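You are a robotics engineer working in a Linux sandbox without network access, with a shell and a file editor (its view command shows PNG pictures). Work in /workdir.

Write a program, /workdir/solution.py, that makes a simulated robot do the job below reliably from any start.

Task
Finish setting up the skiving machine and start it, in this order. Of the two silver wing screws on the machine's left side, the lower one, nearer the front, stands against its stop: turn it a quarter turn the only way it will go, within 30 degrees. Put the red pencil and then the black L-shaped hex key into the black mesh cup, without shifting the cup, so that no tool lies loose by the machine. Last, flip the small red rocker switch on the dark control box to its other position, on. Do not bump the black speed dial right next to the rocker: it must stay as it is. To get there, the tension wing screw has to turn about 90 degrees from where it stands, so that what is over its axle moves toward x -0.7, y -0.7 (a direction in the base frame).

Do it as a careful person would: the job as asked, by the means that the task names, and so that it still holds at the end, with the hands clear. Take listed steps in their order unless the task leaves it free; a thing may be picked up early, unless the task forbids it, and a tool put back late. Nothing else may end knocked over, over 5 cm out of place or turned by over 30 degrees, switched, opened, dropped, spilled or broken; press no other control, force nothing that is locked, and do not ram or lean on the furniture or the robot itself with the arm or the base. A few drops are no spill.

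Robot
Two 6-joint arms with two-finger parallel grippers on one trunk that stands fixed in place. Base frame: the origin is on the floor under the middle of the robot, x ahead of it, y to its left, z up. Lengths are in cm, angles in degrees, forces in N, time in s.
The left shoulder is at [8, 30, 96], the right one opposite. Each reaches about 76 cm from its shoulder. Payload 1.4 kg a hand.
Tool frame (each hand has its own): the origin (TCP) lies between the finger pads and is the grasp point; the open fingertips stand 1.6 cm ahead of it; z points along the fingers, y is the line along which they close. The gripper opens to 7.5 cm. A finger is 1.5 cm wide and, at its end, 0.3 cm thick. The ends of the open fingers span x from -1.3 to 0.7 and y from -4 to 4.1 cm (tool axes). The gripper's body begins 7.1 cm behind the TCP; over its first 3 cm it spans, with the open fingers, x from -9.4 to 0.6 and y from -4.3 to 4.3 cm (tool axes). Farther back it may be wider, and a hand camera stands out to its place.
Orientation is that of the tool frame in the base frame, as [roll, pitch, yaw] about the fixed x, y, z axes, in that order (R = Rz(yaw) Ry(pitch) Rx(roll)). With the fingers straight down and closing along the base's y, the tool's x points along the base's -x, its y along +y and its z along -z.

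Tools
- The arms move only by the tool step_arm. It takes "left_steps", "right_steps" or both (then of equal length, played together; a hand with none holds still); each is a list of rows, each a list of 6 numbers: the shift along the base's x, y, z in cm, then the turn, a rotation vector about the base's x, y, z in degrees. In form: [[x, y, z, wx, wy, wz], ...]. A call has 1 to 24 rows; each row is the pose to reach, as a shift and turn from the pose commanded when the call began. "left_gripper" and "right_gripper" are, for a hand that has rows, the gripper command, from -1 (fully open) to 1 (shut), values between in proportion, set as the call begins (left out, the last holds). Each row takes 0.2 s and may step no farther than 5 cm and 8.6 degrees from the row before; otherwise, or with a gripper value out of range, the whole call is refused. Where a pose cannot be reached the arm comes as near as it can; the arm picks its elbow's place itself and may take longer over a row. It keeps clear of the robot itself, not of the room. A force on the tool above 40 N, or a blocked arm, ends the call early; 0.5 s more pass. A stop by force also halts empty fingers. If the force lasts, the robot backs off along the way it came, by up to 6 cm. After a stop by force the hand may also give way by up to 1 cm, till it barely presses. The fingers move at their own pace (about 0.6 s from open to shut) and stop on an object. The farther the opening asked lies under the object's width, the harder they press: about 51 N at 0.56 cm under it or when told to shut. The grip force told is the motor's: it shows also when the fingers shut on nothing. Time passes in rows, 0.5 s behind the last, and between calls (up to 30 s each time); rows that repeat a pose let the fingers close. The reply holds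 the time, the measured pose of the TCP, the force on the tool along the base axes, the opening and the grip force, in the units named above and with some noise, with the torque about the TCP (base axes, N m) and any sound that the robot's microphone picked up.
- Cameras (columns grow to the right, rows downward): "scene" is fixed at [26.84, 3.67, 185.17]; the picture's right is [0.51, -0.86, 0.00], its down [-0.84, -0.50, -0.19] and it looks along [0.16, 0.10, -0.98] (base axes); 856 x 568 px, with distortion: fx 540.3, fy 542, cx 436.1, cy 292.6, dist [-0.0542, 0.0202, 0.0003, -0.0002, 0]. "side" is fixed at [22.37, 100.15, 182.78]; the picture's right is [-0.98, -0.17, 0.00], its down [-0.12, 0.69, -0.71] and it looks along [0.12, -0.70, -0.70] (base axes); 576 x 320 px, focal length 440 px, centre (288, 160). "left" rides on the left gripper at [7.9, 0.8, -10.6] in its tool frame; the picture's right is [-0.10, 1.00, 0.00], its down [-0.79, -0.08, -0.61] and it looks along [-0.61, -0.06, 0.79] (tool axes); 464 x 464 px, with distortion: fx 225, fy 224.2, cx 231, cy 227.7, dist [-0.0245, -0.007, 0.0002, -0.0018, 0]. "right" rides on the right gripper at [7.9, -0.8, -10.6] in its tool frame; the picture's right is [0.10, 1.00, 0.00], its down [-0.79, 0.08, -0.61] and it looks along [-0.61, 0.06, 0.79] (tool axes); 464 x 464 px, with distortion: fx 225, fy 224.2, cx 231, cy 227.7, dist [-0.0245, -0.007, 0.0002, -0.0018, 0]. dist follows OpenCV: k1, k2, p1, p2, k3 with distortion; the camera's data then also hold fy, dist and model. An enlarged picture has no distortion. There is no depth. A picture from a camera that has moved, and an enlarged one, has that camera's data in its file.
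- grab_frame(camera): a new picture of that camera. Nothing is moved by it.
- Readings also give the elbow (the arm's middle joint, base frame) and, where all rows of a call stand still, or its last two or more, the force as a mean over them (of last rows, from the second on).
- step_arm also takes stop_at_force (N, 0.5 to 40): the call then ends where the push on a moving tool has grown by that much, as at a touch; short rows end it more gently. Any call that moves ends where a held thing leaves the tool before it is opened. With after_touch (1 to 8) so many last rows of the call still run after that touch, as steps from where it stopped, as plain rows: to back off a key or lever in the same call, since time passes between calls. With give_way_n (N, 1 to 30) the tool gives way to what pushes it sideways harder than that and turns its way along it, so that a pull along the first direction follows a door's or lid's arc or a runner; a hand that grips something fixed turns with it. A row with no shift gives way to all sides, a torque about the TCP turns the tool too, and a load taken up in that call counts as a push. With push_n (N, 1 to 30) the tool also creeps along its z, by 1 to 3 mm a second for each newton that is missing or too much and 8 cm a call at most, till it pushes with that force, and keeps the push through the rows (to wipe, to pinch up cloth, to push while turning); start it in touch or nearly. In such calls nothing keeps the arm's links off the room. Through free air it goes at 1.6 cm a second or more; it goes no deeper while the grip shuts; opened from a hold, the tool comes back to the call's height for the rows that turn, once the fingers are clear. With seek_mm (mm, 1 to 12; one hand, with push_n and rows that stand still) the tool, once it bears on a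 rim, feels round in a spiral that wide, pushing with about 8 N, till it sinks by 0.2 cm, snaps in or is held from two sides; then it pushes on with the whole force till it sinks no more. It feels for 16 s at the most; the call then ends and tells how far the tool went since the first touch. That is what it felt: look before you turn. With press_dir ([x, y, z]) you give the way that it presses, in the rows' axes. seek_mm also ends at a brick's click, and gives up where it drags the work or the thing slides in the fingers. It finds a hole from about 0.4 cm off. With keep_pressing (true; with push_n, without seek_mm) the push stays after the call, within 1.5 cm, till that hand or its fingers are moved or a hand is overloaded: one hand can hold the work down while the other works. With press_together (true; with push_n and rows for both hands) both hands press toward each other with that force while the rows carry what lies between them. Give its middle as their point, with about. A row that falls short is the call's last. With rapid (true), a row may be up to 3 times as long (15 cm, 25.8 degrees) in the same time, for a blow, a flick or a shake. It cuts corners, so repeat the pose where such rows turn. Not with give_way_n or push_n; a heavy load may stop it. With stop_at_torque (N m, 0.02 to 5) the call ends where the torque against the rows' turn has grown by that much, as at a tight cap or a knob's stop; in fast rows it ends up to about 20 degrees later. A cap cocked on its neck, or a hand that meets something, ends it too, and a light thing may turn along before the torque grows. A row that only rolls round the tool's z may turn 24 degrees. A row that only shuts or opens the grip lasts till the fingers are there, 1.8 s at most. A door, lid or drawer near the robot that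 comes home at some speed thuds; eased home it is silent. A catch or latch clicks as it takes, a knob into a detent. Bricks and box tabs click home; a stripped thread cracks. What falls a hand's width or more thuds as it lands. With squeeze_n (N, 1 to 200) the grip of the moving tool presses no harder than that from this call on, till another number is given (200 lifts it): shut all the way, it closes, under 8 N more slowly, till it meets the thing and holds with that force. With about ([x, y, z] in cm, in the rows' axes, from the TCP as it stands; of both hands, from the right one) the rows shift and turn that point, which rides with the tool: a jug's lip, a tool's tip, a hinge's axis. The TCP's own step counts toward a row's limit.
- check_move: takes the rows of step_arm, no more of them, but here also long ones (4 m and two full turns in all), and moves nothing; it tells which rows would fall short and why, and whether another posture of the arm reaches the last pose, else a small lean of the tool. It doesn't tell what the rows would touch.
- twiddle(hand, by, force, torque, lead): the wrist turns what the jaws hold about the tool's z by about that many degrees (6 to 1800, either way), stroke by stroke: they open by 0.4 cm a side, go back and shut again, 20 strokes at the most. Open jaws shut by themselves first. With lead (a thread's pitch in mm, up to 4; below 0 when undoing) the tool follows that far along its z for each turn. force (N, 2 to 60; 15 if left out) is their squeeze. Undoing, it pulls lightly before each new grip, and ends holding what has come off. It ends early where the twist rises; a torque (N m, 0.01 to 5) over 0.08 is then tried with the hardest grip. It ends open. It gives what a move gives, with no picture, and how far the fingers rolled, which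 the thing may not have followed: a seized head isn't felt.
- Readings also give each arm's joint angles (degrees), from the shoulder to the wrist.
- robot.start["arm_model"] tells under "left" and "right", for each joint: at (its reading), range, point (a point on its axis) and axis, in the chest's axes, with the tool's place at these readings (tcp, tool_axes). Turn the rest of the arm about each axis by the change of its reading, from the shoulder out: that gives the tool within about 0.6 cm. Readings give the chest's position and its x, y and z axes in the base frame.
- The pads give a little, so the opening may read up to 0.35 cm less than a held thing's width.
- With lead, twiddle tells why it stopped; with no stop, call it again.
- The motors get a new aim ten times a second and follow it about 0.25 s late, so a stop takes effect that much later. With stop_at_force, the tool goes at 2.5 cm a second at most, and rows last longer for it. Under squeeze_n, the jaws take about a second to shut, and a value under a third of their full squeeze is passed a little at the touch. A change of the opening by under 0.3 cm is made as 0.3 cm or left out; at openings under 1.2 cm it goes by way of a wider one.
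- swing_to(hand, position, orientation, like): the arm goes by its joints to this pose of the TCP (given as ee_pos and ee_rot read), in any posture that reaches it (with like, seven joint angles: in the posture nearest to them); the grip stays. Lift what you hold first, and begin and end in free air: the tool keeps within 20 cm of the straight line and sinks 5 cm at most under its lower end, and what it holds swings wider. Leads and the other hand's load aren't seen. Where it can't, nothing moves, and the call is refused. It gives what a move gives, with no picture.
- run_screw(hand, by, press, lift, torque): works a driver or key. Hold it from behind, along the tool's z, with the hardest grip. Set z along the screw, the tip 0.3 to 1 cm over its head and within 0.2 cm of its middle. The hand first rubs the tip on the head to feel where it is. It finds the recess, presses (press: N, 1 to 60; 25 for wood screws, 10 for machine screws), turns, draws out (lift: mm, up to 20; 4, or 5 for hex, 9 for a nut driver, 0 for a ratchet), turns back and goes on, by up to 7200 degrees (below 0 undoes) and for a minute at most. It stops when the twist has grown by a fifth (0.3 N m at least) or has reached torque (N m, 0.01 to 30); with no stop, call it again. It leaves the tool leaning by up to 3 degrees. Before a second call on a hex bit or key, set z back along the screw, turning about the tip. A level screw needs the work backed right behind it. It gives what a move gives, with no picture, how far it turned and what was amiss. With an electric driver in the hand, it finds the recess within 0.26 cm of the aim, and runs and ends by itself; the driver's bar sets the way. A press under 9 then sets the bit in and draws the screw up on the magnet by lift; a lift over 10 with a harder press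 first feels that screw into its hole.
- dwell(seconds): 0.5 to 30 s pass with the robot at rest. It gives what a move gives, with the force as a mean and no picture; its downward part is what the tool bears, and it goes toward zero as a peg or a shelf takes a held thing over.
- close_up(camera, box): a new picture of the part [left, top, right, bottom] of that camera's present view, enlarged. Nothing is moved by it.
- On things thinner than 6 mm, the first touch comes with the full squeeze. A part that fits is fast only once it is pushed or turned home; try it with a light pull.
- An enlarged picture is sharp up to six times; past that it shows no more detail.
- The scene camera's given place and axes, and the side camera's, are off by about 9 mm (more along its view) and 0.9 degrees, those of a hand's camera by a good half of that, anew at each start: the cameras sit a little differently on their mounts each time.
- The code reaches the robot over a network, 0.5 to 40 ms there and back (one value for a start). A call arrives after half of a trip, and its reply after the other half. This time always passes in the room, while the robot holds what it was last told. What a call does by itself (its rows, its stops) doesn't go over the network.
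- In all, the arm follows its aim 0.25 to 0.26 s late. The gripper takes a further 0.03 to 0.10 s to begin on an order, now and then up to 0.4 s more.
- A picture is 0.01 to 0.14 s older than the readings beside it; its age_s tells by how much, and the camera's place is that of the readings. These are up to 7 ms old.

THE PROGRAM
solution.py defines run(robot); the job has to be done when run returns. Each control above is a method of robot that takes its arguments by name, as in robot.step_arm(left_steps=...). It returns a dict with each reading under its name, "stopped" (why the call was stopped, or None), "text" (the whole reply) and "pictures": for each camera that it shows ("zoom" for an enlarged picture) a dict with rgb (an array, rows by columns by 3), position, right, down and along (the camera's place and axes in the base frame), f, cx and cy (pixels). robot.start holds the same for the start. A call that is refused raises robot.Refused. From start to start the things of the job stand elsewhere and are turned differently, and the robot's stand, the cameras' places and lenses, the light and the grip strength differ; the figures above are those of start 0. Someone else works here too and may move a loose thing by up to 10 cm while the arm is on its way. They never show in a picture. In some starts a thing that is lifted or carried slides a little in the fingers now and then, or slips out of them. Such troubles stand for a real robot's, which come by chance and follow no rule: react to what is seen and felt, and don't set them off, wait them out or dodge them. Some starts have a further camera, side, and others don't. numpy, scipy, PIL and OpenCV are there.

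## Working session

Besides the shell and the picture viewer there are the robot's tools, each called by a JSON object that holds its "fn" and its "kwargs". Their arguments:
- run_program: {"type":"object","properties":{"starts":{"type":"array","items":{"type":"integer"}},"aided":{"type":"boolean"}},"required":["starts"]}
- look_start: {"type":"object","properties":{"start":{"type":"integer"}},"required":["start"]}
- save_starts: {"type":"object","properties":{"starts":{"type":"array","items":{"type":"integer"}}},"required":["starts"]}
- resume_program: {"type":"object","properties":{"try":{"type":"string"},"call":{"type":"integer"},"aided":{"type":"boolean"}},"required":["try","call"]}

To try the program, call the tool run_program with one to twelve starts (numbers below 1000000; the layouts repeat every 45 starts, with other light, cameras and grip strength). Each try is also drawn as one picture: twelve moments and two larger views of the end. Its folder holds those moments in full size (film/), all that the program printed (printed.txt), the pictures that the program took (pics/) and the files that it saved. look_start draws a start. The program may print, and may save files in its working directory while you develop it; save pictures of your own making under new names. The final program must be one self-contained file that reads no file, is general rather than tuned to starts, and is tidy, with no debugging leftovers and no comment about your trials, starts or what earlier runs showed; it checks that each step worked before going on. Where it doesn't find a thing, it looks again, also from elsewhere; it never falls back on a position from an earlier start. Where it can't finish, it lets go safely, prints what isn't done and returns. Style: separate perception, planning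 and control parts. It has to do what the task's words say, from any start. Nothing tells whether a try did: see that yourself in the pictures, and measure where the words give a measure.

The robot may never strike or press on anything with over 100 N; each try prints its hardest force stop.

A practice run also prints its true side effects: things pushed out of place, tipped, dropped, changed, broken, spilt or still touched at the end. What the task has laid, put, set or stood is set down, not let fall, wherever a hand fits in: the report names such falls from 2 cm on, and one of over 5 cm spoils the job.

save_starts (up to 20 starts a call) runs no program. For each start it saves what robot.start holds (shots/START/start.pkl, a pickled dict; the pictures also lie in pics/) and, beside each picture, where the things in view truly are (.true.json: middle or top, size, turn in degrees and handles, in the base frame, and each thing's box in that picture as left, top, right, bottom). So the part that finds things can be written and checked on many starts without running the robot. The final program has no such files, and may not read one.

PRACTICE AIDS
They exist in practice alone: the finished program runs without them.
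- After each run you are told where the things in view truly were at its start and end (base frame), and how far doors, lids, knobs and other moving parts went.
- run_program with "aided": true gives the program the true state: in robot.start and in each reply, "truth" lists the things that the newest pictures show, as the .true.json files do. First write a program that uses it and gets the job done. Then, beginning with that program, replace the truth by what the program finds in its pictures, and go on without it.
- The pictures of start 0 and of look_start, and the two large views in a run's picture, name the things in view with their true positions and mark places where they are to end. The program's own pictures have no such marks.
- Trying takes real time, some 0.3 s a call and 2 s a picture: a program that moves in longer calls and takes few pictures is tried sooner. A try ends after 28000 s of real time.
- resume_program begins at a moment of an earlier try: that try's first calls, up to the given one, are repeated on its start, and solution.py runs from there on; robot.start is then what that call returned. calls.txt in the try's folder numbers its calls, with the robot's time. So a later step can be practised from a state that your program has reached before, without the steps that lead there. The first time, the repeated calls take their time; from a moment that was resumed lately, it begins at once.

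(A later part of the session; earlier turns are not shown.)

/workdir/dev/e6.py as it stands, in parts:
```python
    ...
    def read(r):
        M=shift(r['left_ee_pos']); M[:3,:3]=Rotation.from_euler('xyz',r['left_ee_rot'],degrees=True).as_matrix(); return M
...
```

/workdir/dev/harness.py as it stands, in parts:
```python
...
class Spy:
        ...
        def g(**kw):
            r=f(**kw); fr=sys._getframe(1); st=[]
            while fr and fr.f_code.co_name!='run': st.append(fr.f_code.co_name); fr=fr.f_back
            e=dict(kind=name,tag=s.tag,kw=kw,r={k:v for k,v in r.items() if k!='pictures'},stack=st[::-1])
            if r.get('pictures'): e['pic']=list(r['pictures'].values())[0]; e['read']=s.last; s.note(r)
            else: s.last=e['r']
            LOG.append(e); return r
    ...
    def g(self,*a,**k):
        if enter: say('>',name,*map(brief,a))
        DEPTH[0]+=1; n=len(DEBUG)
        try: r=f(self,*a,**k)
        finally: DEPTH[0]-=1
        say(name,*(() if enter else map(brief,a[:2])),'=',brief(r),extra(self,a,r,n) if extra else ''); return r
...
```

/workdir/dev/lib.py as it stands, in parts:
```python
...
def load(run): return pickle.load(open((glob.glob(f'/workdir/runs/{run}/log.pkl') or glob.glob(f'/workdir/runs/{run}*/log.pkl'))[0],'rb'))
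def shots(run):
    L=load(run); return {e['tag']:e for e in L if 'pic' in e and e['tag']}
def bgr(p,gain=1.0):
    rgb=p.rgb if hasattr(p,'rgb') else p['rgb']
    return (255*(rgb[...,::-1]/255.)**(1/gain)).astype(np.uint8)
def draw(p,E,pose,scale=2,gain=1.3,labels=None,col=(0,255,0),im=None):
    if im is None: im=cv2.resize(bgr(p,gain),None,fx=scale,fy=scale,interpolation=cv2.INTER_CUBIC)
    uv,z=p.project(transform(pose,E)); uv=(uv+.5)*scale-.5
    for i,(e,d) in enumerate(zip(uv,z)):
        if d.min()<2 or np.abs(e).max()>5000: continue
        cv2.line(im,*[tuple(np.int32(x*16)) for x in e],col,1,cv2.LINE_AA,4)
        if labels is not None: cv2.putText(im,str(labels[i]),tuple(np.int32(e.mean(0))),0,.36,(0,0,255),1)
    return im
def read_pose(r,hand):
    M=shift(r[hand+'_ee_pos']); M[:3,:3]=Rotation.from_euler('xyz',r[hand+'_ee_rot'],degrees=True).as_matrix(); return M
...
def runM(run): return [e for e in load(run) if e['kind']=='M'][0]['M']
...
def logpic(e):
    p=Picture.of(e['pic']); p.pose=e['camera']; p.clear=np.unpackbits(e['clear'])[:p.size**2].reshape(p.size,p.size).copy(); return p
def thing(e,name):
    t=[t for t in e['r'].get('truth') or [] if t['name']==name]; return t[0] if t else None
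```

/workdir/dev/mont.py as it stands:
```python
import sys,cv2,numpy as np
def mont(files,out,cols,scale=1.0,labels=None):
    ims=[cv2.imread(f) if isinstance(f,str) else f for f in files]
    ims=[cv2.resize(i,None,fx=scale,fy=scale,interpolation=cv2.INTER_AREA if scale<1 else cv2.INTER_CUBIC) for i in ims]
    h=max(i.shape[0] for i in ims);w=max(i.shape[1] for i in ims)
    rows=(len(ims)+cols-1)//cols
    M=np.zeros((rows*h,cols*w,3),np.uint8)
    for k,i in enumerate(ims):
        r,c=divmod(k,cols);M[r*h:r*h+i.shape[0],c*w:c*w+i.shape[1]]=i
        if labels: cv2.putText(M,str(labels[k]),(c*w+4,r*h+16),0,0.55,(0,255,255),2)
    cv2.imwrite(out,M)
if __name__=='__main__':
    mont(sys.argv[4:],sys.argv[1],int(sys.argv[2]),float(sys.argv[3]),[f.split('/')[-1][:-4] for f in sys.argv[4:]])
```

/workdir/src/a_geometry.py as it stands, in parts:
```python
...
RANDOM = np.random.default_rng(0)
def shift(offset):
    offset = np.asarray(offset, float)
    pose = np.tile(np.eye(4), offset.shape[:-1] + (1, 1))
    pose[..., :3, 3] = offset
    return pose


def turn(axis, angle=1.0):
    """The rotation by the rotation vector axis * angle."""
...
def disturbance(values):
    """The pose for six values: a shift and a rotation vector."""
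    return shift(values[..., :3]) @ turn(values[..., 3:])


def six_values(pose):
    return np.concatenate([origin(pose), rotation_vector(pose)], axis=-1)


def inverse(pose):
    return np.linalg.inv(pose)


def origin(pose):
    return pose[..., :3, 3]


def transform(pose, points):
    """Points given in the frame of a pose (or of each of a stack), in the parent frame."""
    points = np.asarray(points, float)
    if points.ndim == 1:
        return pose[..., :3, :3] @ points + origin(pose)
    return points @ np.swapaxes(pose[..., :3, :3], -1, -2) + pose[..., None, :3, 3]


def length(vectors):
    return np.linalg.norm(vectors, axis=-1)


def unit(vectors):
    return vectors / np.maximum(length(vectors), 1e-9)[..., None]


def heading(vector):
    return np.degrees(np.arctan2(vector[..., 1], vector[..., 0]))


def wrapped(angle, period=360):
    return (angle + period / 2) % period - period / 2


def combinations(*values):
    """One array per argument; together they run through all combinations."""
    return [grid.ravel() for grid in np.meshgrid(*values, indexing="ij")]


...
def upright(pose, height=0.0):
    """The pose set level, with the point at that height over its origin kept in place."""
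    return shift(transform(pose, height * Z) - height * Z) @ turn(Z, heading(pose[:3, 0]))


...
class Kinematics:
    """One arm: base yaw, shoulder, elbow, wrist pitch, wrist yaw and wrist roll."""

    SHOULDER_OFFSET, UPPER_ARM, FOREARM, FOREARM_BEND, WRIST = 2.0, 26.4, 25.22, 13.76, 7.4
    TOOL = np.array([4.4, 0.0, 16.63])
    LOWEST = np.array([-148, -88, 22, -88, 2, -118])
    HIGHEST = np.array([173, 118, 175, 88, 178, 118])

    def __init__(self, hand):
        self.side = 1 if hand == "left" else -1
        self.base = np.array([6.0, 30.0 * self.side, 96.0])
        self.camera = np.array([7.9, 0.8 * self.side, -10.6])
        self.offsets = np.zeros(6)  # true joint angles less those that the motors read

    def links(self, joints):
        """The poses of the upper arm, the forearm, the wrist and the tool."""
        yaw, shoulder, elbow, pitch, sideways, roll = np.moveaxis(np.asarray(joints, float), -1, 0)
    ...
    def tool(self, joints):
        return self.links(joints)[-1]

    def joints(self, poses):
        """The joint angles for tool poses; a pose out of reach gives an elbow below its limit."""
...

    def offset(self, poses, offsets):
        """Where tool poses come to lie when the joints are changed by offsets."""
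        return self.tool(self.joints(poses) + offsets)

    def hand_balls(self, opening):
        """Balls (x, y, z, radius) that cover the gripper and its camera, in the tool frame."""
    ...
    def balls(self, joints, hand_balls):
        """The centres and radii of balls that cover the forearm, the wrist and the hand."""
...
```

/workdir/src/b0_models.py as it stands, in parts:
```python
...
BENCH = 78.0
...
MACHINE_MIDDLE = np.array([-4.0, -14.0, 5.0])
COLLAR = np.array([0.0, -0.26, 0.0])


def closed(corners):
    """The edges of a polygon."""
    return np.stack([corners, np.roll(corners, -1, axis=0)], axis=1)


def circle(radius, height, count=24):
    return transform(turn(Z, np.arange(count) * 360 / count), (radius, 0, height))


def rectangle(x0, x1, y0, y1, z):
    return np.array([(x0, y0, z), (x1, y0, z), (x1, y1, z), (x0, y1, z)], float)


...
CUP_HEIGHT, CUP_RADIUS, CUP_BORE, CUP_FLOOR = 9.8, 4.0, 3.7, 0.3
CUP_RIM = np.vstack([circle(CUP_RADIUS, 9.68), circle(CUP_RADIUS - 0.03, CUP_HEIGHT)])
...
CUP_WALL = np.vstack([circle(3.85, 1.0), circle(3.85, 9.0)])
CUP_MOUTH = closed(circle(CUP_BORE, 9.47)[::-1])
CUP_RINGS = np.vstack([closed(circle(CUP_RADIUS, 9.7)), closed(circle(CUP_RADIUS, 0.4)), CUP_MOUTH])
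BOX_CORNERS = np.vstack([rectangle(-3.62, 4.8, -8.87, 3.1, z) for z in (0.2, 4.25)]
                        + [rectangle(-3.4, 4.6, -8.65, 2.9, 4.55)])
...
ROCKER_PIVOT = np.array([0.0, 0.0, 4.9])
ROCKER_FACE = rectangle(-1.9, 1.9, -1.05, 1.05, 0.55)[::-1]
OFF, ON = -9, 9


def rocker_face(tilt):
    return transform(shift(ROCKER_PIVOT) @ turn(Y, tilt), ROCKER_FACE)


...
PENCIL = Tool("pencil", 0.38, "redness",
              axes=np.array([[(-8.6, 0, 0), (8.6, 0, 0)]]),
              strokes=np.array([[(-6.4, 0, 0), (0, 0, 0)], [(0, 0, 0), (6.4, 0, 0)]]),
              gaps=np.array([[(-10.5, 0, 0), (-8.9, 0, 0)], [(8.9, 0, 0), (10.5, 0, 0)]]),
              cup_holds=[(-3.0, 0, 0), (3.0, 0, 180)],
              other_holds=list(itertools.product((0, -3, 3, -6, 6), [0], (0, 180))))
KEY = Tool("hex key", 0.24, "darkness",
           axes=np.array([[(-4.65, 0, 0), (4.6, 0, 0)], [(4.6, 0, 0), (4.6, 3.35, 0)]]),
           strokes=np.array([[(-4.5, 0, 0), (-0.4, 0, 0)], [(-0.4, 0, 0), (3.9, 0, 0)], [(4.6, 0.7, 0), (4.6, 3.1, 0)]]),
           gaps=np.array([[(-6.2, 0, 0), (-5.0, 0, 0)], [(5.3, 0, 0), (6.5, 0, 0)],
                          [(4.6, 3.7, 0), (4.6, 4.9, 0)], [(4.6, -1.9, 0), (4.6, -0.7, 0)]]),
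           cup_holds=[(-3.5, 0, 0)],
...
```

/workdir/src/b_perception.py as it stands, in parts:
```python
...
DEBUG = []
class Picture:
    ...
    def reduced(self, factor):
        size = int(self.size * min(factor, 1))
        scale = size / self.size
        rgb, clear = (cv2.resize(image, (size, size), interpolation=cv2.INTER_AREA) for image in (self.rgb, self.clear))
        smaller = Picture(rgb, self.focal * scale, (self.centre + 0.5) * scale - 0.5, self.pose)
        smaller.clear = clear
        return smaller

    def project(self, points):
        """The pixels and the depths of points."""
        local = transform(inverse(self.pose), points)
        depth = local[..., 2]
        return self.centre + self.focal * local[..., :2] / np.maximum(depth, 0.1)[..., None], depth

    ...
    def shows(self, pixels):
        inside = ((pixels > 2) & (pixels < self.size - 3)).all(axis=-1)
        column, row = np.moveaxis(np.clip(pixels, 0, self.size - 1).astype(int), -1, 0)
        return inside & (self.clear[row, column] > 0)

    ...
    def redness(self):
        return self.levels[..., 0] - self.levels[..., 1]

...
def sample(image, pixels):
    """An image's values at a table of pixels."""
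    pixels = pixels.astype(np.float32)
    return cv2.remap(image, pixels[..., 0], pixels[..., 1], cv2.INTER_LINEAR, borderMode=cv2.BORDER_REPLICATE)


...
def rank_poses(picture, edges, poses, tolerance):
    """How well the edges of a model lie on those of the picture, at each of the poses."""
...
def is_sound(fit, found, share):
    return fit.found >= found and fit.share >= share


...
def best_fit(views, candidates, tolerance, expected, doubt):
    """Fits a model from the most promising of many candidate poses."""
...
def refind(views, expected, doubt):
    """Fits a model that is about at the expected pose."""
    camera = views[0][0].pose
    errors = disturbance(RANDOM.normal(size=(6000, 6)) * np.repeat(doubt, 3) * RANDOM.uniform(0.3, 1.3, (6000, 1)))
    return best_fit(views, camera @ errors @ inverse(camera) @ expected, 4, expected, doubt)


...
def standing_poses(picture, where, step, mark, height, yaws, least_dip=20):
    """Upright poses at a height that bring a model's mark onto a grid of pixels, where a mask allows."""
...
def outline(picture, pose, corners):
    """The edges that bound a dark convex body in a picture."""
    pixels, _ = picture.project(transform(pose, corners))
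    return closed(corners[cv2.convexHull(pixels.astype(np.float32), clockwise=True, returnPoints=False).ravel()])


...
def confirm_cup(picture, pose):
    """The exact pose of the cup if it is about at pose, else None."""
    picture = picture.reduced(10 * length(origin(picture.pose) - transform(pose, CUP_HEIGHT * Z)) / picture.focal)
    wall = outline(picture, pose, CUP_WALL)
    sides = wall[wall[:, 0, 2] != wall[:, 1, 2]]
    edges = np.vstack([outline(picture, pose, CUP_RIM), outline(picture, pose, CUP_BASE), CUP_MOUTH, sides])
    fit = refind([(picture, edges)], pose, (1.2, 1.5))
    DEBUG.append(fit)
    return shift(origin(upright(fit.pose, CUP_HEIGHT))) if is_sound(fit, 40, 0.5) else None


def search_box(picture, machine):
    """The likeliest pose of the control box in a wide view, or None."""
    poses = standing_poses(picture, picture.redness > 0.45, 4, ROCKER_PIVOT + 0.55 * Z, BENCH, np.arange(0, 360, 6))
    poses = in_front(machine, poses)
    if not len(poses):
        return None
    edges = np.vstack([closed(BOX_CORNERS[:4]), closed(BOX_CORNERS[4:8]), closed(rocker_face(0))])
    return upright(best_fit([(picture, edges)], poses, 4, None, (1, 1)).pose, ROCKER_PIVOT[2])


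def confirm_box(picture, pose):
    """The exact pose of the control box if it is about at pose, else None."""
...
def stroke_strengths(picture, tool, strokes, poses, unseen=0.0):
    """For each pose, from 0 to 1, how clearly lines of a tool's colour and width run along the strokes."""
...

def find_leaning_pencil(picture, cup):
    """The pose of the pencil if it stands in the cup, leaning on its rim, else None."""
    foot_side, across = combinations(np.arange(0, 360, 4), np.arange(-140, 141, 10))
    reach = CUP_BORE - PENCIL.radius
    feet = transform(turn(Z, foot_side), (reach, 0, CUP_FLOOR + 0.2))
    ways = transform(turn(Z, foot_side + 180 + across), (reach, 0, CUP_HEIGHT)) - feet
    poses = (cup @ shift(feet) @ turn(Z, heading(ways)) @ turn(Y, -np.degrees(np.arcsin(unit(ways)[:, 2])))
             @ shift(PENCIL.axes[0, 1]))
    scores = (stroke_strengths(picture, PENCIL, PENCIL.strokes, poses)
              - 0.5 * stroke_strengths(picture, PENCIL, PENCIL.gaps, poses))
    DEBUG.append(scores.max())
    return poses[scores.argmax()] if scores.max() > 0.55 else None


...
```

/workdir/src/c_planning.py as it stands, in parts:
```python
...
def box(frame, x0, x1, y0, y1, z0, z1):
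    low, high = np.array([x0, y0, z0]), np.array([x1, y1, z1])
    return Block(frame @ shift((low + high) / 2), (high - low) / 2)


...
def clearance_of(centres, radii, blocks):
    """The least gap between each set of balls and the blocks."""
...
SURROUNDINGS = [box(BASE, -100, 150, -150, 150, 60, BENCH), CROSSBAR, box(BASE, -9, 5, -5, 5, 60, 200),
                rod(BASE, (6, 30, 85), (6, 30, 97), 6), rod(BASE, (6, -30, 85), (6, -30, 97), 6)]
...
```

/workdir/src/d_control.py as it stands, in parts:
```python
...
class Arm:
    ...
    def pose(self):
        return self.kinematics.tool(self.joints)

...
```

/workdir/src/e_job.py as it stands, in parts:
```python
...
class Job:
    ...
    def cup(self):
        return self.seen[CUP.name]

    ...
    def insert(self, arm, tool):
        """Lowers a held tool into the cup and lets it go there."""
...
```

```bash
cd /workdir && cat > dev/t20.py <<'E'
import sys; sys.path.insert(0,'dev')
from lib import *
def key_score(picture,cup):
    picture=picture.reduced(9*length(origin(picture.pose)-transform(cup,CUP_HEIGHT*Z))/picture.focal)
    mouth=np.zeros_like(picture.clear)
    cv2.fillConvexPoly(mouth,picture.project(transform(cup,circle(3.4,9.5)))[0].astype(np.int32),1)
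    picture.clear=picture.clear&mouth
    n=20000
    feet=transform(turn(Z,RANDOM.uniform(0,360,n)),(1,0,0))*3.4*np.sqrt(RANDOM.random((n,1)))+RANDOM.uniform(.5,1.5,(n,1))*Z
    tops=transform(turn(Z,RANDOM.uniform(0,360,n)),(3.4,0,0))
    way=tops-feet*(1,1,0); way[:,2]=np.sqrt(9.2**2-length(way)**2)
    poses=cup@shift(feet+way/2)@turn(Z,heading(-way))@turn(Y,np.degrees(np.arcsin(unit(way)[:,2])))
    S=np.array([[(-4.3,0,0),(1.5,0,0)]])
    px,_=picture.project(transform(poses,S[0])); ok=length(px[:,0]-px[:,1])>22
    s=stroke_strengths(picture,KEY,S,poses)*ok
    return s.max(),poses[s.argmax()]
ims=[];tags=[]
for run in ('018_start0','018_start6','018_start19','018_start22','016_start3'):
    P=shots(run)
    for t in [t for t in P if t.startswith('cup')]:
        e=P[t]; k=thing(e,'hex key'); p=logpic(e); s,pose=key_score(p,e['cup']); print(run,t,k and k['centre'][2]>80,round(s,2))
        ims.append(draw(p,KEY.axes[:1],pose,1)); tags.append(f'{t} {s:.2f}')
mont(ims,'v/a.png',6,.5,tags)
SOLID=np.vstack([rectangle(-1.9,1.9,-1.05,1.05,z) for z in (-.1,.55)])
def slant(pts):
    m=cv2.moments(cv2.convexHull(pts.astype(np.float32))); return np.degrees(np.arctan2(2*m['mu11'],m['mu20']-m['mu02']))/2, m['m00']
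for run in ('018_start0','018_start6','018_start22'):
    P=shots(run); T=[t for t in P if t.startswith('on') and not t.startswith('onz')]
    tr=[l for l in open(f'runs/{run}/trace.txt') if 'control box = <' in l]
    import re
    m=re.search(r'<\[(.*?)\] (.*?)>',tr[-1]); B=shift(np.array(m.group(1).split(),float))@turn(Z,float(m.group(2)))
    for t in T:
        e=P[t]; p=logpic(e); b=confirm_box(p,B); f=DEBUG[-1]; b=upright(f.pose,4.9)
        c,d=p.project(transform(b,ROCKER_PIVOT+.4*Z))
        n,lab=cv2.connectedComponents((p.redness>.45).astype(np.uint8)); l=lab[int(c[1]),int(c[0])]
        seen=slant(np.argwhere(lab==l)[:,::-1]); ex=[slant(p.project(transform(b@shift(ROCKER_PIVOT)@turn(Y,a),SOLID))[0]) for a in (OFF,ON)]
        print(run,t,thing(e,'skiver switch')['now'],f.found,round(f.share,2),np.array(seen),np.array(ex).ravel())
E
python3 dev/t20.py
```

```text
018_start0 cup88 False 0.54
018_start0 cup125 False 0.65
018_start0 cup158 True 0.97
018_start6 cup61 False 0.46
018_start6 cup101 False 0.61
018_start6 cup130 False 0.51
018_start6 cup165 True 0.57
018_start19 cup62 False 0.55
018_start19 cup104 False 0.7
018_start19 cup132 False 0.6
018_start22 cup86 False 0.54
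018_start22 cup100 False 0.52
018_start22 cup137 False 0.65
018_start22 cup166 False 0.62
018_start22 cup198 True 0.86Traceback (most recent call last):
  File "/workdir/dev/t20.py", line 21, in <module>
    e=P[t]; k=thing(e,'hex key'); p=logpic(e); s,pose=key_score(p,e['cup']); print(run,t,k and k['centre'][2]>80,round(s,2))
                                                                  ~^^^^^^^
KeyError: 'cup'
```

View /workdir/v/a.png

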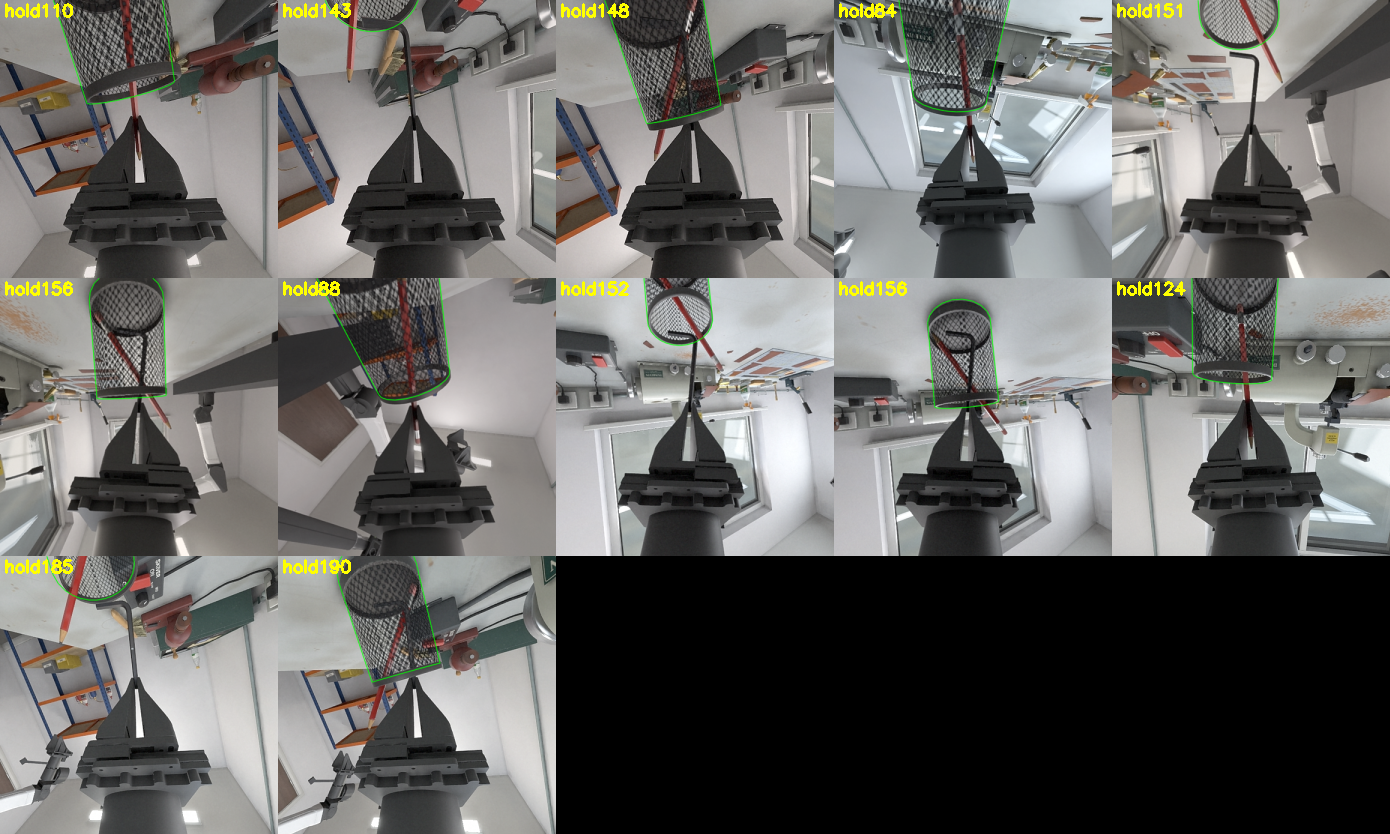

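```bash
cd /workdir && sed -i "s/for run in ('018_start0','018_start6','018_start19','018_start22','016_start3'):/for run in ('018_start0',):/" dev/t20.py && python3 dev/t20.py
```

```text
018_start0 cup88 False 0.54
018_start0 cup125 False 0.65
018_start0 cup158 True 0.97
018_start0 on203 8.9 55 0.71 [  86.68 3484.  ] [  86.94 3153.52   75.42 3140.07]
018_start0 on208 8.9 60 0.73 [  79.4 2782.5] [  78.96 2597.09   59.87 2123.22]
018_start0 on212 8.9 47 0.57 [ -56.63 2973.5 ] [ -55.83 2659.71  -70.95 2770.4 ]
018_start6 on189 -9.0 50 0.65 [ -46.4 2835.5] [ -45.31 3025.32  -47.15 2719.81]
018_start6 on192 -9.0 49 0.64 [  -9.43 2529.  ] [ -25.86 2896.21   -6.08 2539.73]
018_start6 on196 -9.0 54 0.67 [  22.95 2809.  ] [  41.47 2695.23   23.65 2480.22]
018_start22 on220 -9.0 60 0.74 [  82.29 3221.5 ] [ -89.75 3235.95   81.84 3111.89]
018_start22 on224 -9.0 49 0.6 [ -71.32 1946.  ] [ -82.2  2603.43  -74.76 1961.39]
018_start22 on228 -9.0 45 0.54 [ -31.58 2888.5 ] [ -11.8  2522.27  -30.27 2735.23]
```

```bash
cd /workdir && cat > dev/t21.py <<'E'
import sys; sys.path.insert(0,'dev')
from lib import *
L=load('018_start19'); K=Kinematics('right')
for i in range(155,163):
    e=L[i]
    if e['kind']=='step_arm':
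        m=read_pose(e['r'],'right'); q=K.joints(m); c,r=K.balls(q,K.hand_balls(2.4))
        print(i,e['stack'][-3:],origin(m),q.round(0),[ (round(float(clearance_of(c,r,[b])),1), int(np.argmin(clearance_of(c[:,None],r[:,None],[b])))) for b in SURROUNDINGS],len(r))
L=load('018_start0'); M=runM('018_start0'); ims=[]
for i in range(34,68):
    e=L[i]
    if 'pic' in e and 'spot' in e['stack']: ims.append(bgr(e['pic'],1.2))
mont(ims,'v/a.png',6,.5,[str(k) for k in range(len(ims))])
E
python3 dev/t21.py
```

```text
155 ['follow', 'play', 'play'] [ 29.37 -22.82  89.06] [  7. -39. 164.   5.  75.   0.] [(9.4, 10), (2.2, 56), (21.0, 3), (47.7, 39), (1.7, 56)] 57
157 ['follow', 'play', 'play'] [ 29.3  -22.78  88.82] [  7. -39. 164.   5.  75.  -0.] [(9.2, 10), (2.0, 56), (21.0, 3), (47.7, 39), (1.6, 56)] 57
158 ['follow', 'play', 'play'] [ 27.87 -23.56  92.13] [  4. -48. 159.  20.  73.  -2.] [(12.5, 10), (5.3, 56), (21.0, 3), (48.0, 39), (0.1, 56)] 57
159 ['follow', 'play', 'play'] [ 27.91 -23.55  92.28] [  4. -48. 158.  20.  73.  -2.] [(12.6, 10), (5.4, 56), (21.0, 3), (48.0, 39), (0.2, 56)] 57
160 ['follow', 'play', 'play'] [ 27.91 -23.55  92.29] [  4. -48. 158.  20.  73.  -2.] [(12.6, 10), (5.4, 56), (21.0, 3), (48.0, 39), (0.2, 56)] 57
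161 ['follow', 'play', 'play'] [ 27.84 -23.5   92.38] [  5. -48. 158.  20.  73.  -2.] [(12.7, 10), (5.5, 56), (21.0, 3), (47.9, 39), (0.1, 56)] 57
162 ['swing', 'play', 'play'] [ 27.19 -11.71  98.44] [ 40. -21. 125.  41.  89.  -1.] [(18.8, 10), (15.1, 9), (15.7, 4), (37.5, 48), (7.3, 56)] 57
```

View /workdir/v/a.png

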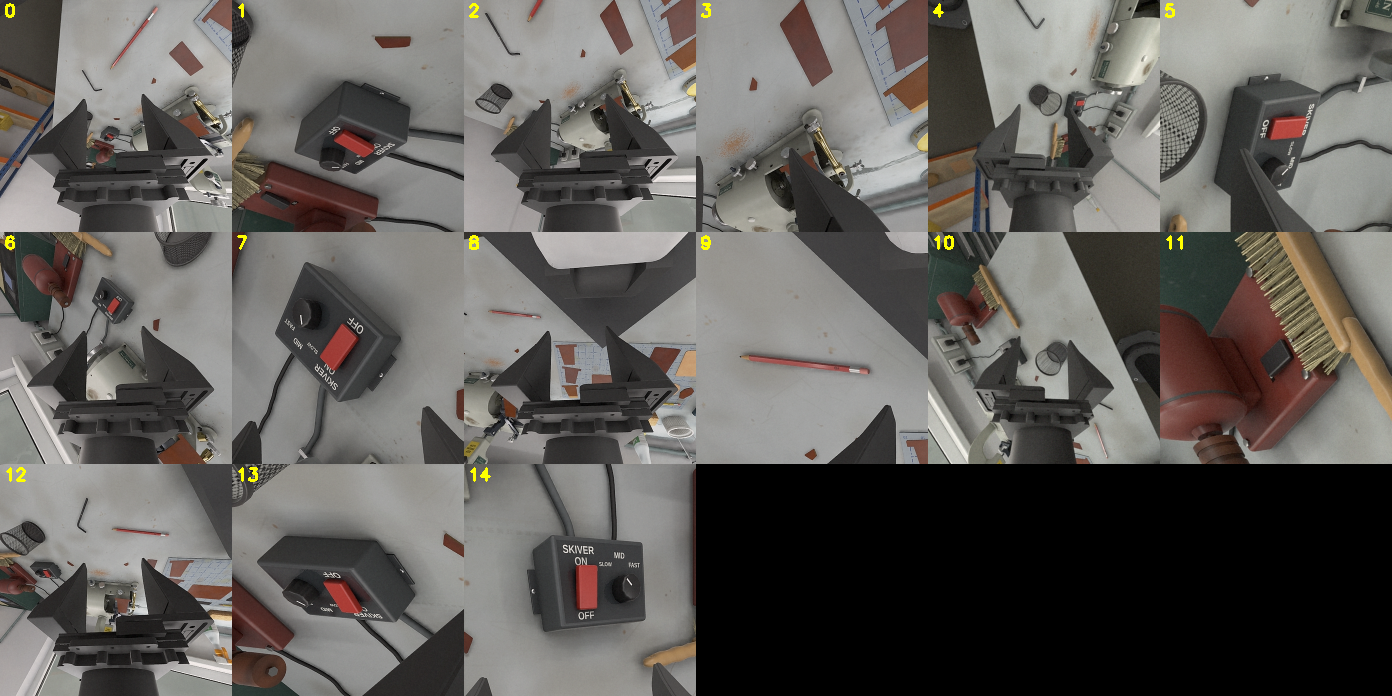

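```bash
cd /workdir && cat > dev/t21.py <<'E'
import sys; sys.path.insert(0,'dev')
from lib import *
def search_box2(picture, machine):
    poses = standing_poses(picture, picture.redness > 0.45, 4, ROCKER_PIVOT + 0.55 * Z, BENCH, np.arange(0, 360, 6))
    return poses
def confirm2(picture,pose):
    edges = np.vstack([closed(BOX_CORNERS[:4]), closed(BOX_CORNERS[4:8])])
    n,lab,st,cen=cv2.connectedComponentsWithStats(((picture.redness>.45)&(picture.clear>0)).astype(np.uint8))
    c,d=picture.project(transform(pose,ROCKER_PIVOT+.3*Z))
    out=[]
    for yaw in np.arange(0,360,10):
        P=pose@turn(Z,yaw); E=np.vstack([outline(picture,P,BOX_CORNERS),closed(rocker_face(0))])
        C=shift(RANDOM.normal(size=(300,3))*.6)@P@turn(Z,RANDOM.uniform(-5,5,300))
        s=rank_poses(picture,E,C,6); out.append((s.max(),C[s.argmax()]))
    return max(out,key=lambda o:o[0])[1]
for run in ('018_start0','018_start6','018_start19','018_start22'):
    L=load(run); M=runM(run); tb=M@shift((-22.7,-47.3,-5.3))
    for i,e in enumerate(L[:70]):
        if 'pic' in e and 'spot' in e['stack'] and e['kw']['box']==[0,0,464,464] and 'pic' in L[i+1] and 'put_away' not in e['stack']:
            p=logpic(e); b=search_box(p,M)
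            if b is None or length(origin(b)-origin(tb))>8: continue
            z=logpic(L[i+1]); t=time.time(); r=confirm_box(z,b); f=DEBUG[-1]; t1=time.time()
            b2=confirm2(z,b); t2=time.time(); r=confirm_box(z,b2); g=DEBUG[-1]
            print(run,i,(origin(b)-origin(tb)).round(1),round(heading((inverse(tb)@b)[:3,0])),f.found,round(f.share,2),'|',round(heading((inverse(tb)@b2)[:3,0])),g.found,round(g.share,2),round(t1-t,2),round(t2-t1,2))
E
python3 dev/t21.py
```

```text
018_start0 35 [-3.9 -0.6  0.3] -161 13 0.41 | -7 16 0.38 0.32 1.27
018_start0 42 [-1.1 -0.3 -0.1] -5 33 0.49 | -1 42 0.65 0.27 1.57
018_start0 47 [-0.7 -0.8 -0.2] -5 35 0.42 | 0 59 0.7 0.3 1.31
018_start0 62 [-0.1 -0.7 -0.3] 1 58 0.68 | 1 58 0.68 0.34 1.3
018_start6 39 [-0.2 -0.5 -0.4] 2 43 0.59 | 0 46 0.61 0.26 1.15
018_start6 46 [-0.5 -0.4 -0.2] 1 16 0.73 | -12 14 0.61 0.25 1.16
018_start19 39 [-0.1  0.4 -0.4] -1 48 0.58 | 0 50 0.6 0.22 0.75
018_start22 62 [-1.3 -1.3 -0.6] 2 41 0.82 | 4 31 0.58 0.25 0.83
```

```bash
cd /workdir && cat > dev/t21.py <<'E'
import sys; sys.path.insert(0,'dev')
from lib import *
import re
def confirm2(picture,pose):
    picture = picture.reduced(RED * length(origin(picture.pose) - transform(pose, ROCKER_PIVOT)) / picture.focal)
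    level = shift((BENCH - pose[2, 3]) * Z) @ pose
    nearby = level @ disturbance(RANDOM.normal(size=(8000, 6)) * (1,1,0.25,0,0,5)*RANDOM.uniform(.3,1.3,(8000,1)))
    body = outline(picture, pose, BOX_CORNERS)
    fits = [best_fit([(picture, np.vstack([body, closed(rocker_face(tilt))]))], nearby, 4, None, (0.5, 1.5)) for tilt in (OFF, ON)]
    fit = max(fits, key=lambda fit: fit.found)
    return fit
for run in ('018_start0','018_start6','018_start19','018_start22'):
    L=load(run); M=runM(run); tb=M@shift((-22.7,-47.3,-5.3))
    for i,e in enumerate(L):
        if 'pic' in e and 'spot' in e['stack'] and e['kw']['box']==[0,0,464,464] and 'pic' in L[i+1] and 'put_away' not in e['stack'] and i<70:
            p=logpic(e); b=search_box(p,M); z=logpic(L[i+1])
            if b is None: continue
        elif 'pic' in e and 'press_rocker' in e['stack'] and e['kw']['box']!=[0,0,464,464] and run!='018_start19': b=tb; z=logpic(e)
        else: continue
        o=[]
        for RED in (99,13):
            f=confirm2(z,b); u=upright(f.pose,4.9); o.append(f'{(origin(u)-origin(tb)).round(1)} {heading((inverse(tb)@u)[:3,0]):.0f} {f.found}/{f.share:.2f}')
        px=z.project(transform(u,rocker_face(0)*(.6,.6,1)))[0]
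        print(run[9:],i,*o,sep=' | ',end=' '); print(sample(z.redness,px[None]).min().round(2))
E
python3 dev/t21.py
```

```text
0 | 35 | [-4.9  0.8 -0.4] -167 16/0.20 | [-5.1  0.6 -0.3] -173 15/0.22 -0.01
0 | 38 | [-45.2  35.7  -0.8] -2 18/0.53 | [-44.3  36.6  -0.3] -3 17/0.39 -0.03
0 | 42 | [-1.1 -0.5 -0.2] -3 36/0.54 | [-0.5 -0.4 -0.6] 0 36/0.67 0.9
0 | 47 | [-1.3 -1.1  0. ] 1 53/0.63 | [-1.3 -1.1 -0. ] 1 45/0.62 0.87
0 | 52 | [-51.   18.    0.1] -99 12/0.14 | [-49.7  15.9  -0.6] -101 11/0.15 0.0
0 | 57 | [ 20.7 -18.   -0. ] 90 19/0.22 | [ 20.9 -18.    0.1] 74 17/0.20 0.56
0 | 62 | [ 0.3 -0.6 -0.6] 0 61/0.72 | [ 0.2 -0.7 -0.5] 1 54/0.68 0.87
0 | 161 | [-1.2 -0.9 -0.2] 0 54/0.65 | [-1.4 -1.   0. ] 1 43/0.57 0.89
0 | 166 | [-1.4 -1.1 -0.2] -0 62/0.76 | [-1.4 -1.1 -0.2] -0 50/0.68 0.82
0 | 169 | [-1.2 -1.3 -0.4] 0 45/0.59 | [-1.3 -1.3 -0.3] 0 40/0.62 0.66
0 | 172 | [-1.1 -1.2 -0.3] 0 41/0.65 | [-1.2 -1.2 -0.3] 1 36/0.68 0.63
0 | 174 | [-1.2 -1.2 -0.5] 0 43/0.81 | [-1.3 -1.2 -0.4] 0 33/0.70 0.52
0 | 176 | [-1.2 -1.1 -0.4] 0 37/0.73 | [-1.2 -1.2 -0.4] 0 30/0.68 0.04
0 | 178 | [-1.3 -1.1 -0.4] 1 36/0.73 | [-1.2 -1.2 -0.5] -0 28/0.65 0.04
0 | 180 | [-1.3 -1.1 -0.4] 0 37/0.76 | [-1.3 -1.1 -0.4] 0 29/0.67 0.03
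0 | 182 | [-1.3 -1.1 -0.4] 0 38/0.78 | [-1.3 -1.1 -0.4] 1 29/0.69 0.02
0 | 184 | [-1.3 -1.1 -0.5] 0 37/0.79 | [-1.2 -1.2 -0.5] 0 28/0.68 0.01
0 | 188 | [-1.3 -1.1 -0.5] 0 37/0.79 | [-1.3 -1.1 -0.5] 0 27/0.69 0.04
0 | 190 | [-1.3 -1.1 -0.5] 0 35/0.76 | [-1.2 -1.1 -0.5] 0 29/0.74 0.02
0 | 192 | [-1.3 -1.1 -0.5] 0 32/0.74 | [-1.3 -1.1 -0.5] 1 22/0.63 0.02
0 | 196 | [-1.7 -0.6  0. ] 0 29/0.81 | [-2.2 -0.2  0.2] 0 24/0.71 0.02
6 | 36 | [-25.2  47.6  -0.6] -152 5/0.09 | [-25.6  47.4  -0.8] -153 6/0.11 -0.06
6 | 39 | [-0.2 -0.2 -0.3] 1 45/0.62 | [-0.  -0.5 -0.4] 0 48/0.66 0.79
6 | 46 | [-0.7 -0.3 -0.2] -0 16/0.73 | [-0.7 -0.4 -0.3] 2 14/0.67 -0.09
6 | 167 | [-0.5 -0.3 -0.6] 0 52/0.63 | [-0.5 -0.2 -0.5] -0 39/0.56 0.86
6 | 171 | [-0.6 -0.2 -0.4] 0 55/0.77 | [-0.6 -0.2 -0.5] 0 56/0.89 0.75
6 | 175 | [-0.6 -0.2 -0.4] 0 51/0.78 | [-0.6 -0.2 -0.3] 0 43/0.77 0.73
6 | 179 | [-0.6 -0.2 -0.4] 0 48/0.83 | [-0.6 -0.2 -0.4] 0 41/0.82 0.7
6 | 181 | [-0.6 -0.1 -0.4] 0 47/0.85 | [-0.6 -0.1 -0.4] 0 40/0.83 0.67
6 | 183 | [-0.6 -0.1 -0.4] 0 46/0.84 | [-0.6 -0.2 -0.3] 0 35/0.76 0.69
6 | 185 | [-0.6 -0.1 -0.5] 0 42/0.78 | [-0.6 -0.2 -0.5] 0 33/0.72 0.59
19 | 36 | [ -1.2 -14.6  -0.3] -108 15/0.17 | [ -0.8 -15.3  -0.5] -122 13/0.16 0.45
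19 | 39 | [-0.2  0.4 -0.5] 1 44/0.54 | [-0.   0.2 -0.6] 1 48/0.59 0.8
19 | 46 | [-25.9  37.5   0.1] -34 0/0.00 | [-24.8  37.4   0.1] -36 0/0.00 -0.0Traceback (most recent call last):
  File "/workdir/dev/t21.py", line 15, in <module>
    if 'pic' in e and 'spot' in e['stack'] and e['kw']['box']==[0,0,464,464] and 'pic' in L[i+1] and 'put_away' not in e['stack'] and i<70:
                                                                                          ~^^^^^
IndexError: list index out of range
```

```bash
cd /workdir && python3 - <<'E'
import re
def sub(path, old, new):
    s=open(path).read(); assert s.count(old)==1,(path,old[:60],s.count(old)); open(path,'w').write(s.replace(old,new))
P='src/b_perception.py'; Mo='src/b0_models.py'; C='src/c_planning.py'; G='src/a_geometry.py'; D='src/d_control.py'
sub(Mo,'''COLLAR = np.array([0.0, -0.26, 0.0])
''','''COLLAR = np.array([0.0, -0.26, 0.0])
WING_SIDE = np.array([[(0.21, 0.55, 0.45), (0.21, 0.9, 0.85)], [(0.21, 0.9, 0.85), (0.21, 0.95, 1.2)]])
WING_EDGES = np.vstack([WING_SIDE[:, ::way] * (x, 1, z) for way, x, z in itertools.product((1, -1), repeat=3)])
''')
sub(Mo,'''CUP_MOUTH = closed''','''CUP_BODY = np.vstack([circle(CUP_RADIUS, CUP_HEIGHT), circle(CUP_RADIUS, 9.05), circle(3.95, 0.0)])
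CUP_MOUTH = closed''')
sub(Mo,'''OFF, ON = -9, 9


def rocker_face(tilt):
    return transform(shift(ROCKER_PIVOT) @ turn(Y, tilt), ROCKER_FACE)
''','''ROCKER_BODY = np.vstack([ROCKER_FACE, ROCKER_FACE - 0.65 * Z])
OFF, ON = -9, 9


def rocked(points, tilt):
    """Points of the rocker, in the frame of the box."""
    return transform(shift(ROCKER_PIVOT) @ turn(Y, tilt), points)
''')
sub(P,'''    def project(self, points):''','''    def scaled_to(self, resolution, point):
        """The picture with at most so many pixels to the cm at a point."""
        return self.reduced(resolution * length(origin(self.pose) - point) / self.focal)

    def project(self, points):''')
sub(P,'''    picture = picture.reduced(10 * length(origin(picture.pose) - transform(pose, CUP_HEIGHT * Z)) / picture.focal)
''','''    picture = picture.scaled_to(10, transform(pose, CUP_HEIGHT * Z))
''')
sub(P,'''def search_box(picture, machine):''','''def misses_cup(picture, pose):
    """Whether a view from any side has the cup's place in sight, but not the cup there."""
    top = transform(pose, CUP_HEIGHT * Z)
    if picture.shows(picture.project(transform(pose, CUP_RIM))[0]).mean() < 0.5:
        return False
    picture = picture.scaled_to(7, top)
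    fit = refind([(picture, outline(picture, pose, CUP_BODY))], pose, (0.7, 1.0))
    DEBUG.append((fit, transform(fit.pose, CUP_HEIGHT * Z) - top))
    return fit.share < 0.52 or length(transform(fit.pose, CUP_HEIGHT * Z) - top) > 1.6


def search_box(picture, machine):''')
sub(P,'''closed(BOX_CORNERS[4:8]), closed(rocker_face(0))])''','''closed(BOX_CORNERS[4:8]), closed(rocked(ROCKER_FACE, 0))])''')
sub(P,'''    body = outline(picture, pose, BOX_CORNERS)
    fits = [refind([(picture, np.vstack([body, closed(rocker_face(tilt))]))], pose, (1.2, 1.5)) for tilt in (OFF, ON)]
    fit = max(fits, key=lambda fit: fit.found)
    DEBUG.append(fit)
    return upright(fit.pose, ROCKER_PIVOT[2]) if is_sound(fit, 40, 0.5) else None
''','''    nearby = shift((BENCH - pose[2, 3]) * Z) @ pose @ scatter(8000, (1, 1, 0.25, 0, 0, 5))
    models = [np.vstack([outline(picture, pose, BOX_CORNERS), closed(rocked(ROCKER_FACE, tilt))]) for tilt in (OFF, ON)]
    fit = max((best_fit([(picture, edges)], nearby, 4, None, (0.5, 1.5)) for edges in models), key=lambda fit: fit.found)
    DEBUG.append(fit)
    return upright(fit.pose, ROCKER_PIVOT[2]) if is_sound(fit, 32, 0.5) else None


def slant(pixels):
    """The direction in which the convex hull of pixels is longest."""
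    moments = cv2.moments(cv2.convexHull(pixels.astype(np.float32)))
    return np.degrees(np.arctan2(2 * moments["mu11"], moments["mu20"] - moments["mu02"])) / 2


def read_rocker(picture, box_pose):
    """ON or OFF, by the slant of the rocker's red patch; None if the view does not tell."""
    on, off, face = (picture.project(transform(box_pose, rocked(points, tilt)))[0]
                     for points, tilt in ((ROCKER_BODY, ON), (ROCKER_BODY, OFF), (ROCKER_FACE, 0)))
    if not picture.shows(face).all():
        return None
    column, row = face.mean(axis=0).astype(int)
    _, patches = cv2.connectedComponents((picture.redness > picture.redness[row, column] / 2).astype(np.uint8))
    seen = slant(np.argwhere(patches == patches[row, column])[:, ::-1])
    from_on, from_off = (abs(wrapped(seen - slant(pixels), 180)) for pixels in (on, off))
    DEBUG.append((from_on, from_off))
    if min(from_on, from_off) > 6 or abs(from_on - from_off) < 6:
        return None
    return ON if from_on < from_off else OFF


def read_wings(picture, machine):
    """The angle of the screw's wings from upright toward the front, or None if they are not made out."""
    angles, x, z = combinations(np.arange(0, 180, 2), *[np.linspace(-0.2, 0.2, 15)] * 2)
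    scores = rank_poses(picture, WING_EDGES, machine @ shift(np.column_stack([x, 0 * x, z])) @ turn(Y, -angles), 2)
    best = angles[scores.argmax()]
    rival = scores[np.abs(wrapped(angles - best, 180)) > 20].max()
    DEBUG.append((best, scores.max(), rival))
    return best if scores.max() > rival + 0.2 else None
''')
sub(P,'''    errors = disturbance(RANDOM.normal(size=(6000, 6)) * np.repeat(doubt, 3) * RANDOM.uniform(0.3, 1.3, (6000, 1)))
    return best_fit(views, camera @ errors @ inverse(camera) @ expected, 4, expected, doubt)''',
'''    candidates = camera @ scatter(6000, np.repeat(doubt, 3)) @ inverse(camera) @ expected
    return best_fit(views, candidates, 4, expected, doubt)''')
sub(G,'''def six_values(pose):''','''def scatter(count, spreads):
    """Random disturbances, of about those six sizes and many of them smaller."""
    return disturbance(RANDOM.normal(size=(count, 6)) * spreads * RANDOM.uniform(0.3, 1.3, (count, 1)))


def six_values(pose):''')
sub(P,'''def find_leaning_pencil(picture, cup):''','''def along(ways):
    """Poses whose x axes point along ways."""
    return turn(Z, heading(ways)) @ turn(Y, -np.degrees(np.arcsin(unit(ways)[:, 2])))


def shows_key_in(picture, cup):
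    """Whether the upper part of the hex key is seen through the cup's mouth, leaning on its wall."""
    picture = picture.scaled_to(9, transform(cup, CUP_HEIGHT * Z))
    mouth, _ = picture.project(transform(cup, circle(CUP_BORE - 0.3, 9.5)))
    picture.clear &= cv2.fillConvexPoly(np.zeros_like(picture.clear), mouth.astype(np.int32), 1)
    count, reach, shaft = 20000, CUP_BORE - KEY.radius, length(KEY.axes[0, 1] - KEY.axes[0, 0])
    feet, tops = transform(turn(Z, RANDOM.uniform(0, 360, (2, count))), reach * X)
    feet *= np.sqrt(RANDOM.random((count, 1)))
    ways = tops - feet + np.sqrt(shaft**2 - length(tops - feet) ** 2)[:, None] * Z
    poses = cup @ shift(feet + RANDOM.uniform(0.5, 1.5, (count, 1)) * Z) @ along(ways)
    upper_part = np.array([(3.1, 0, 0), (8.9, 0, 0)])
    ends, _ = picture.project(transform(poses, upper_part))
    poses = poses[length(ends[:, 0] - ends[:, 1]) > 22]
    DEBUG.append(stroke_strengths(picture, KEY, upper_part[None], poses).max())
    return stroke_strengths(picture, KEY, upper_part[None], poses).max() > 0.78


def find_leaning_pencil(picture, cup):''')
sub(P,'''    poses = (cup @ shift(feet) @ turn(Z, heading(ways)) @ turn(Y, -np.degrees(np.arcsin(unit(ways)[:, 2])))
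             @ shift(PENCIL.axes[0, 1]))''','''    poses = cup @ shift(feet) @ along(ways) @ shift(PENCIL.axes[0, 1])''')
sub(G,'''    HIGHEST = np.array([173, 118, 175, 88, 178, 118])
''','''    HIGHEST = np.array([173, 118, 175, 88, 178, 118])
    STIFFNESS = np.array([8000, 8000, 8000, 1000, 1000, 1000])  # N cm per radian
''')
sub(G,'''    def offset(self, poses, offsets):''','''    def lead(self, joints, point, force):
        """How far the soft joints must be commanded ahead for a point of the hand to push with a force."""
        nudge = 0.01
        moves = transform(self.tool(joints + nudge * np.eye(6)), point) - transform(self.tool(joints), point)
        return np.degrees(moves @ force / np.radians(nudge) / self.STIFFNESS)

    def offset(self, poses, offsets):''')
E
grep -n "def plan_press" -A 20 src/c_planning.py | head -5
```

```text
292:def plan_press(space, point):
293-    """The pose in which the shut fingers' lowest corner rests on a point, having come straight down; or None."""
294-    outward = heading(point - space.kinematics.base)
295-    azimuth, dip, roll = RANDOM.uniform((outward - 80, 15, -180), (outward + 80, 90, 180), (6000, 3)).T
296-    poses = attitude(azimuth, dip, roll)
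```

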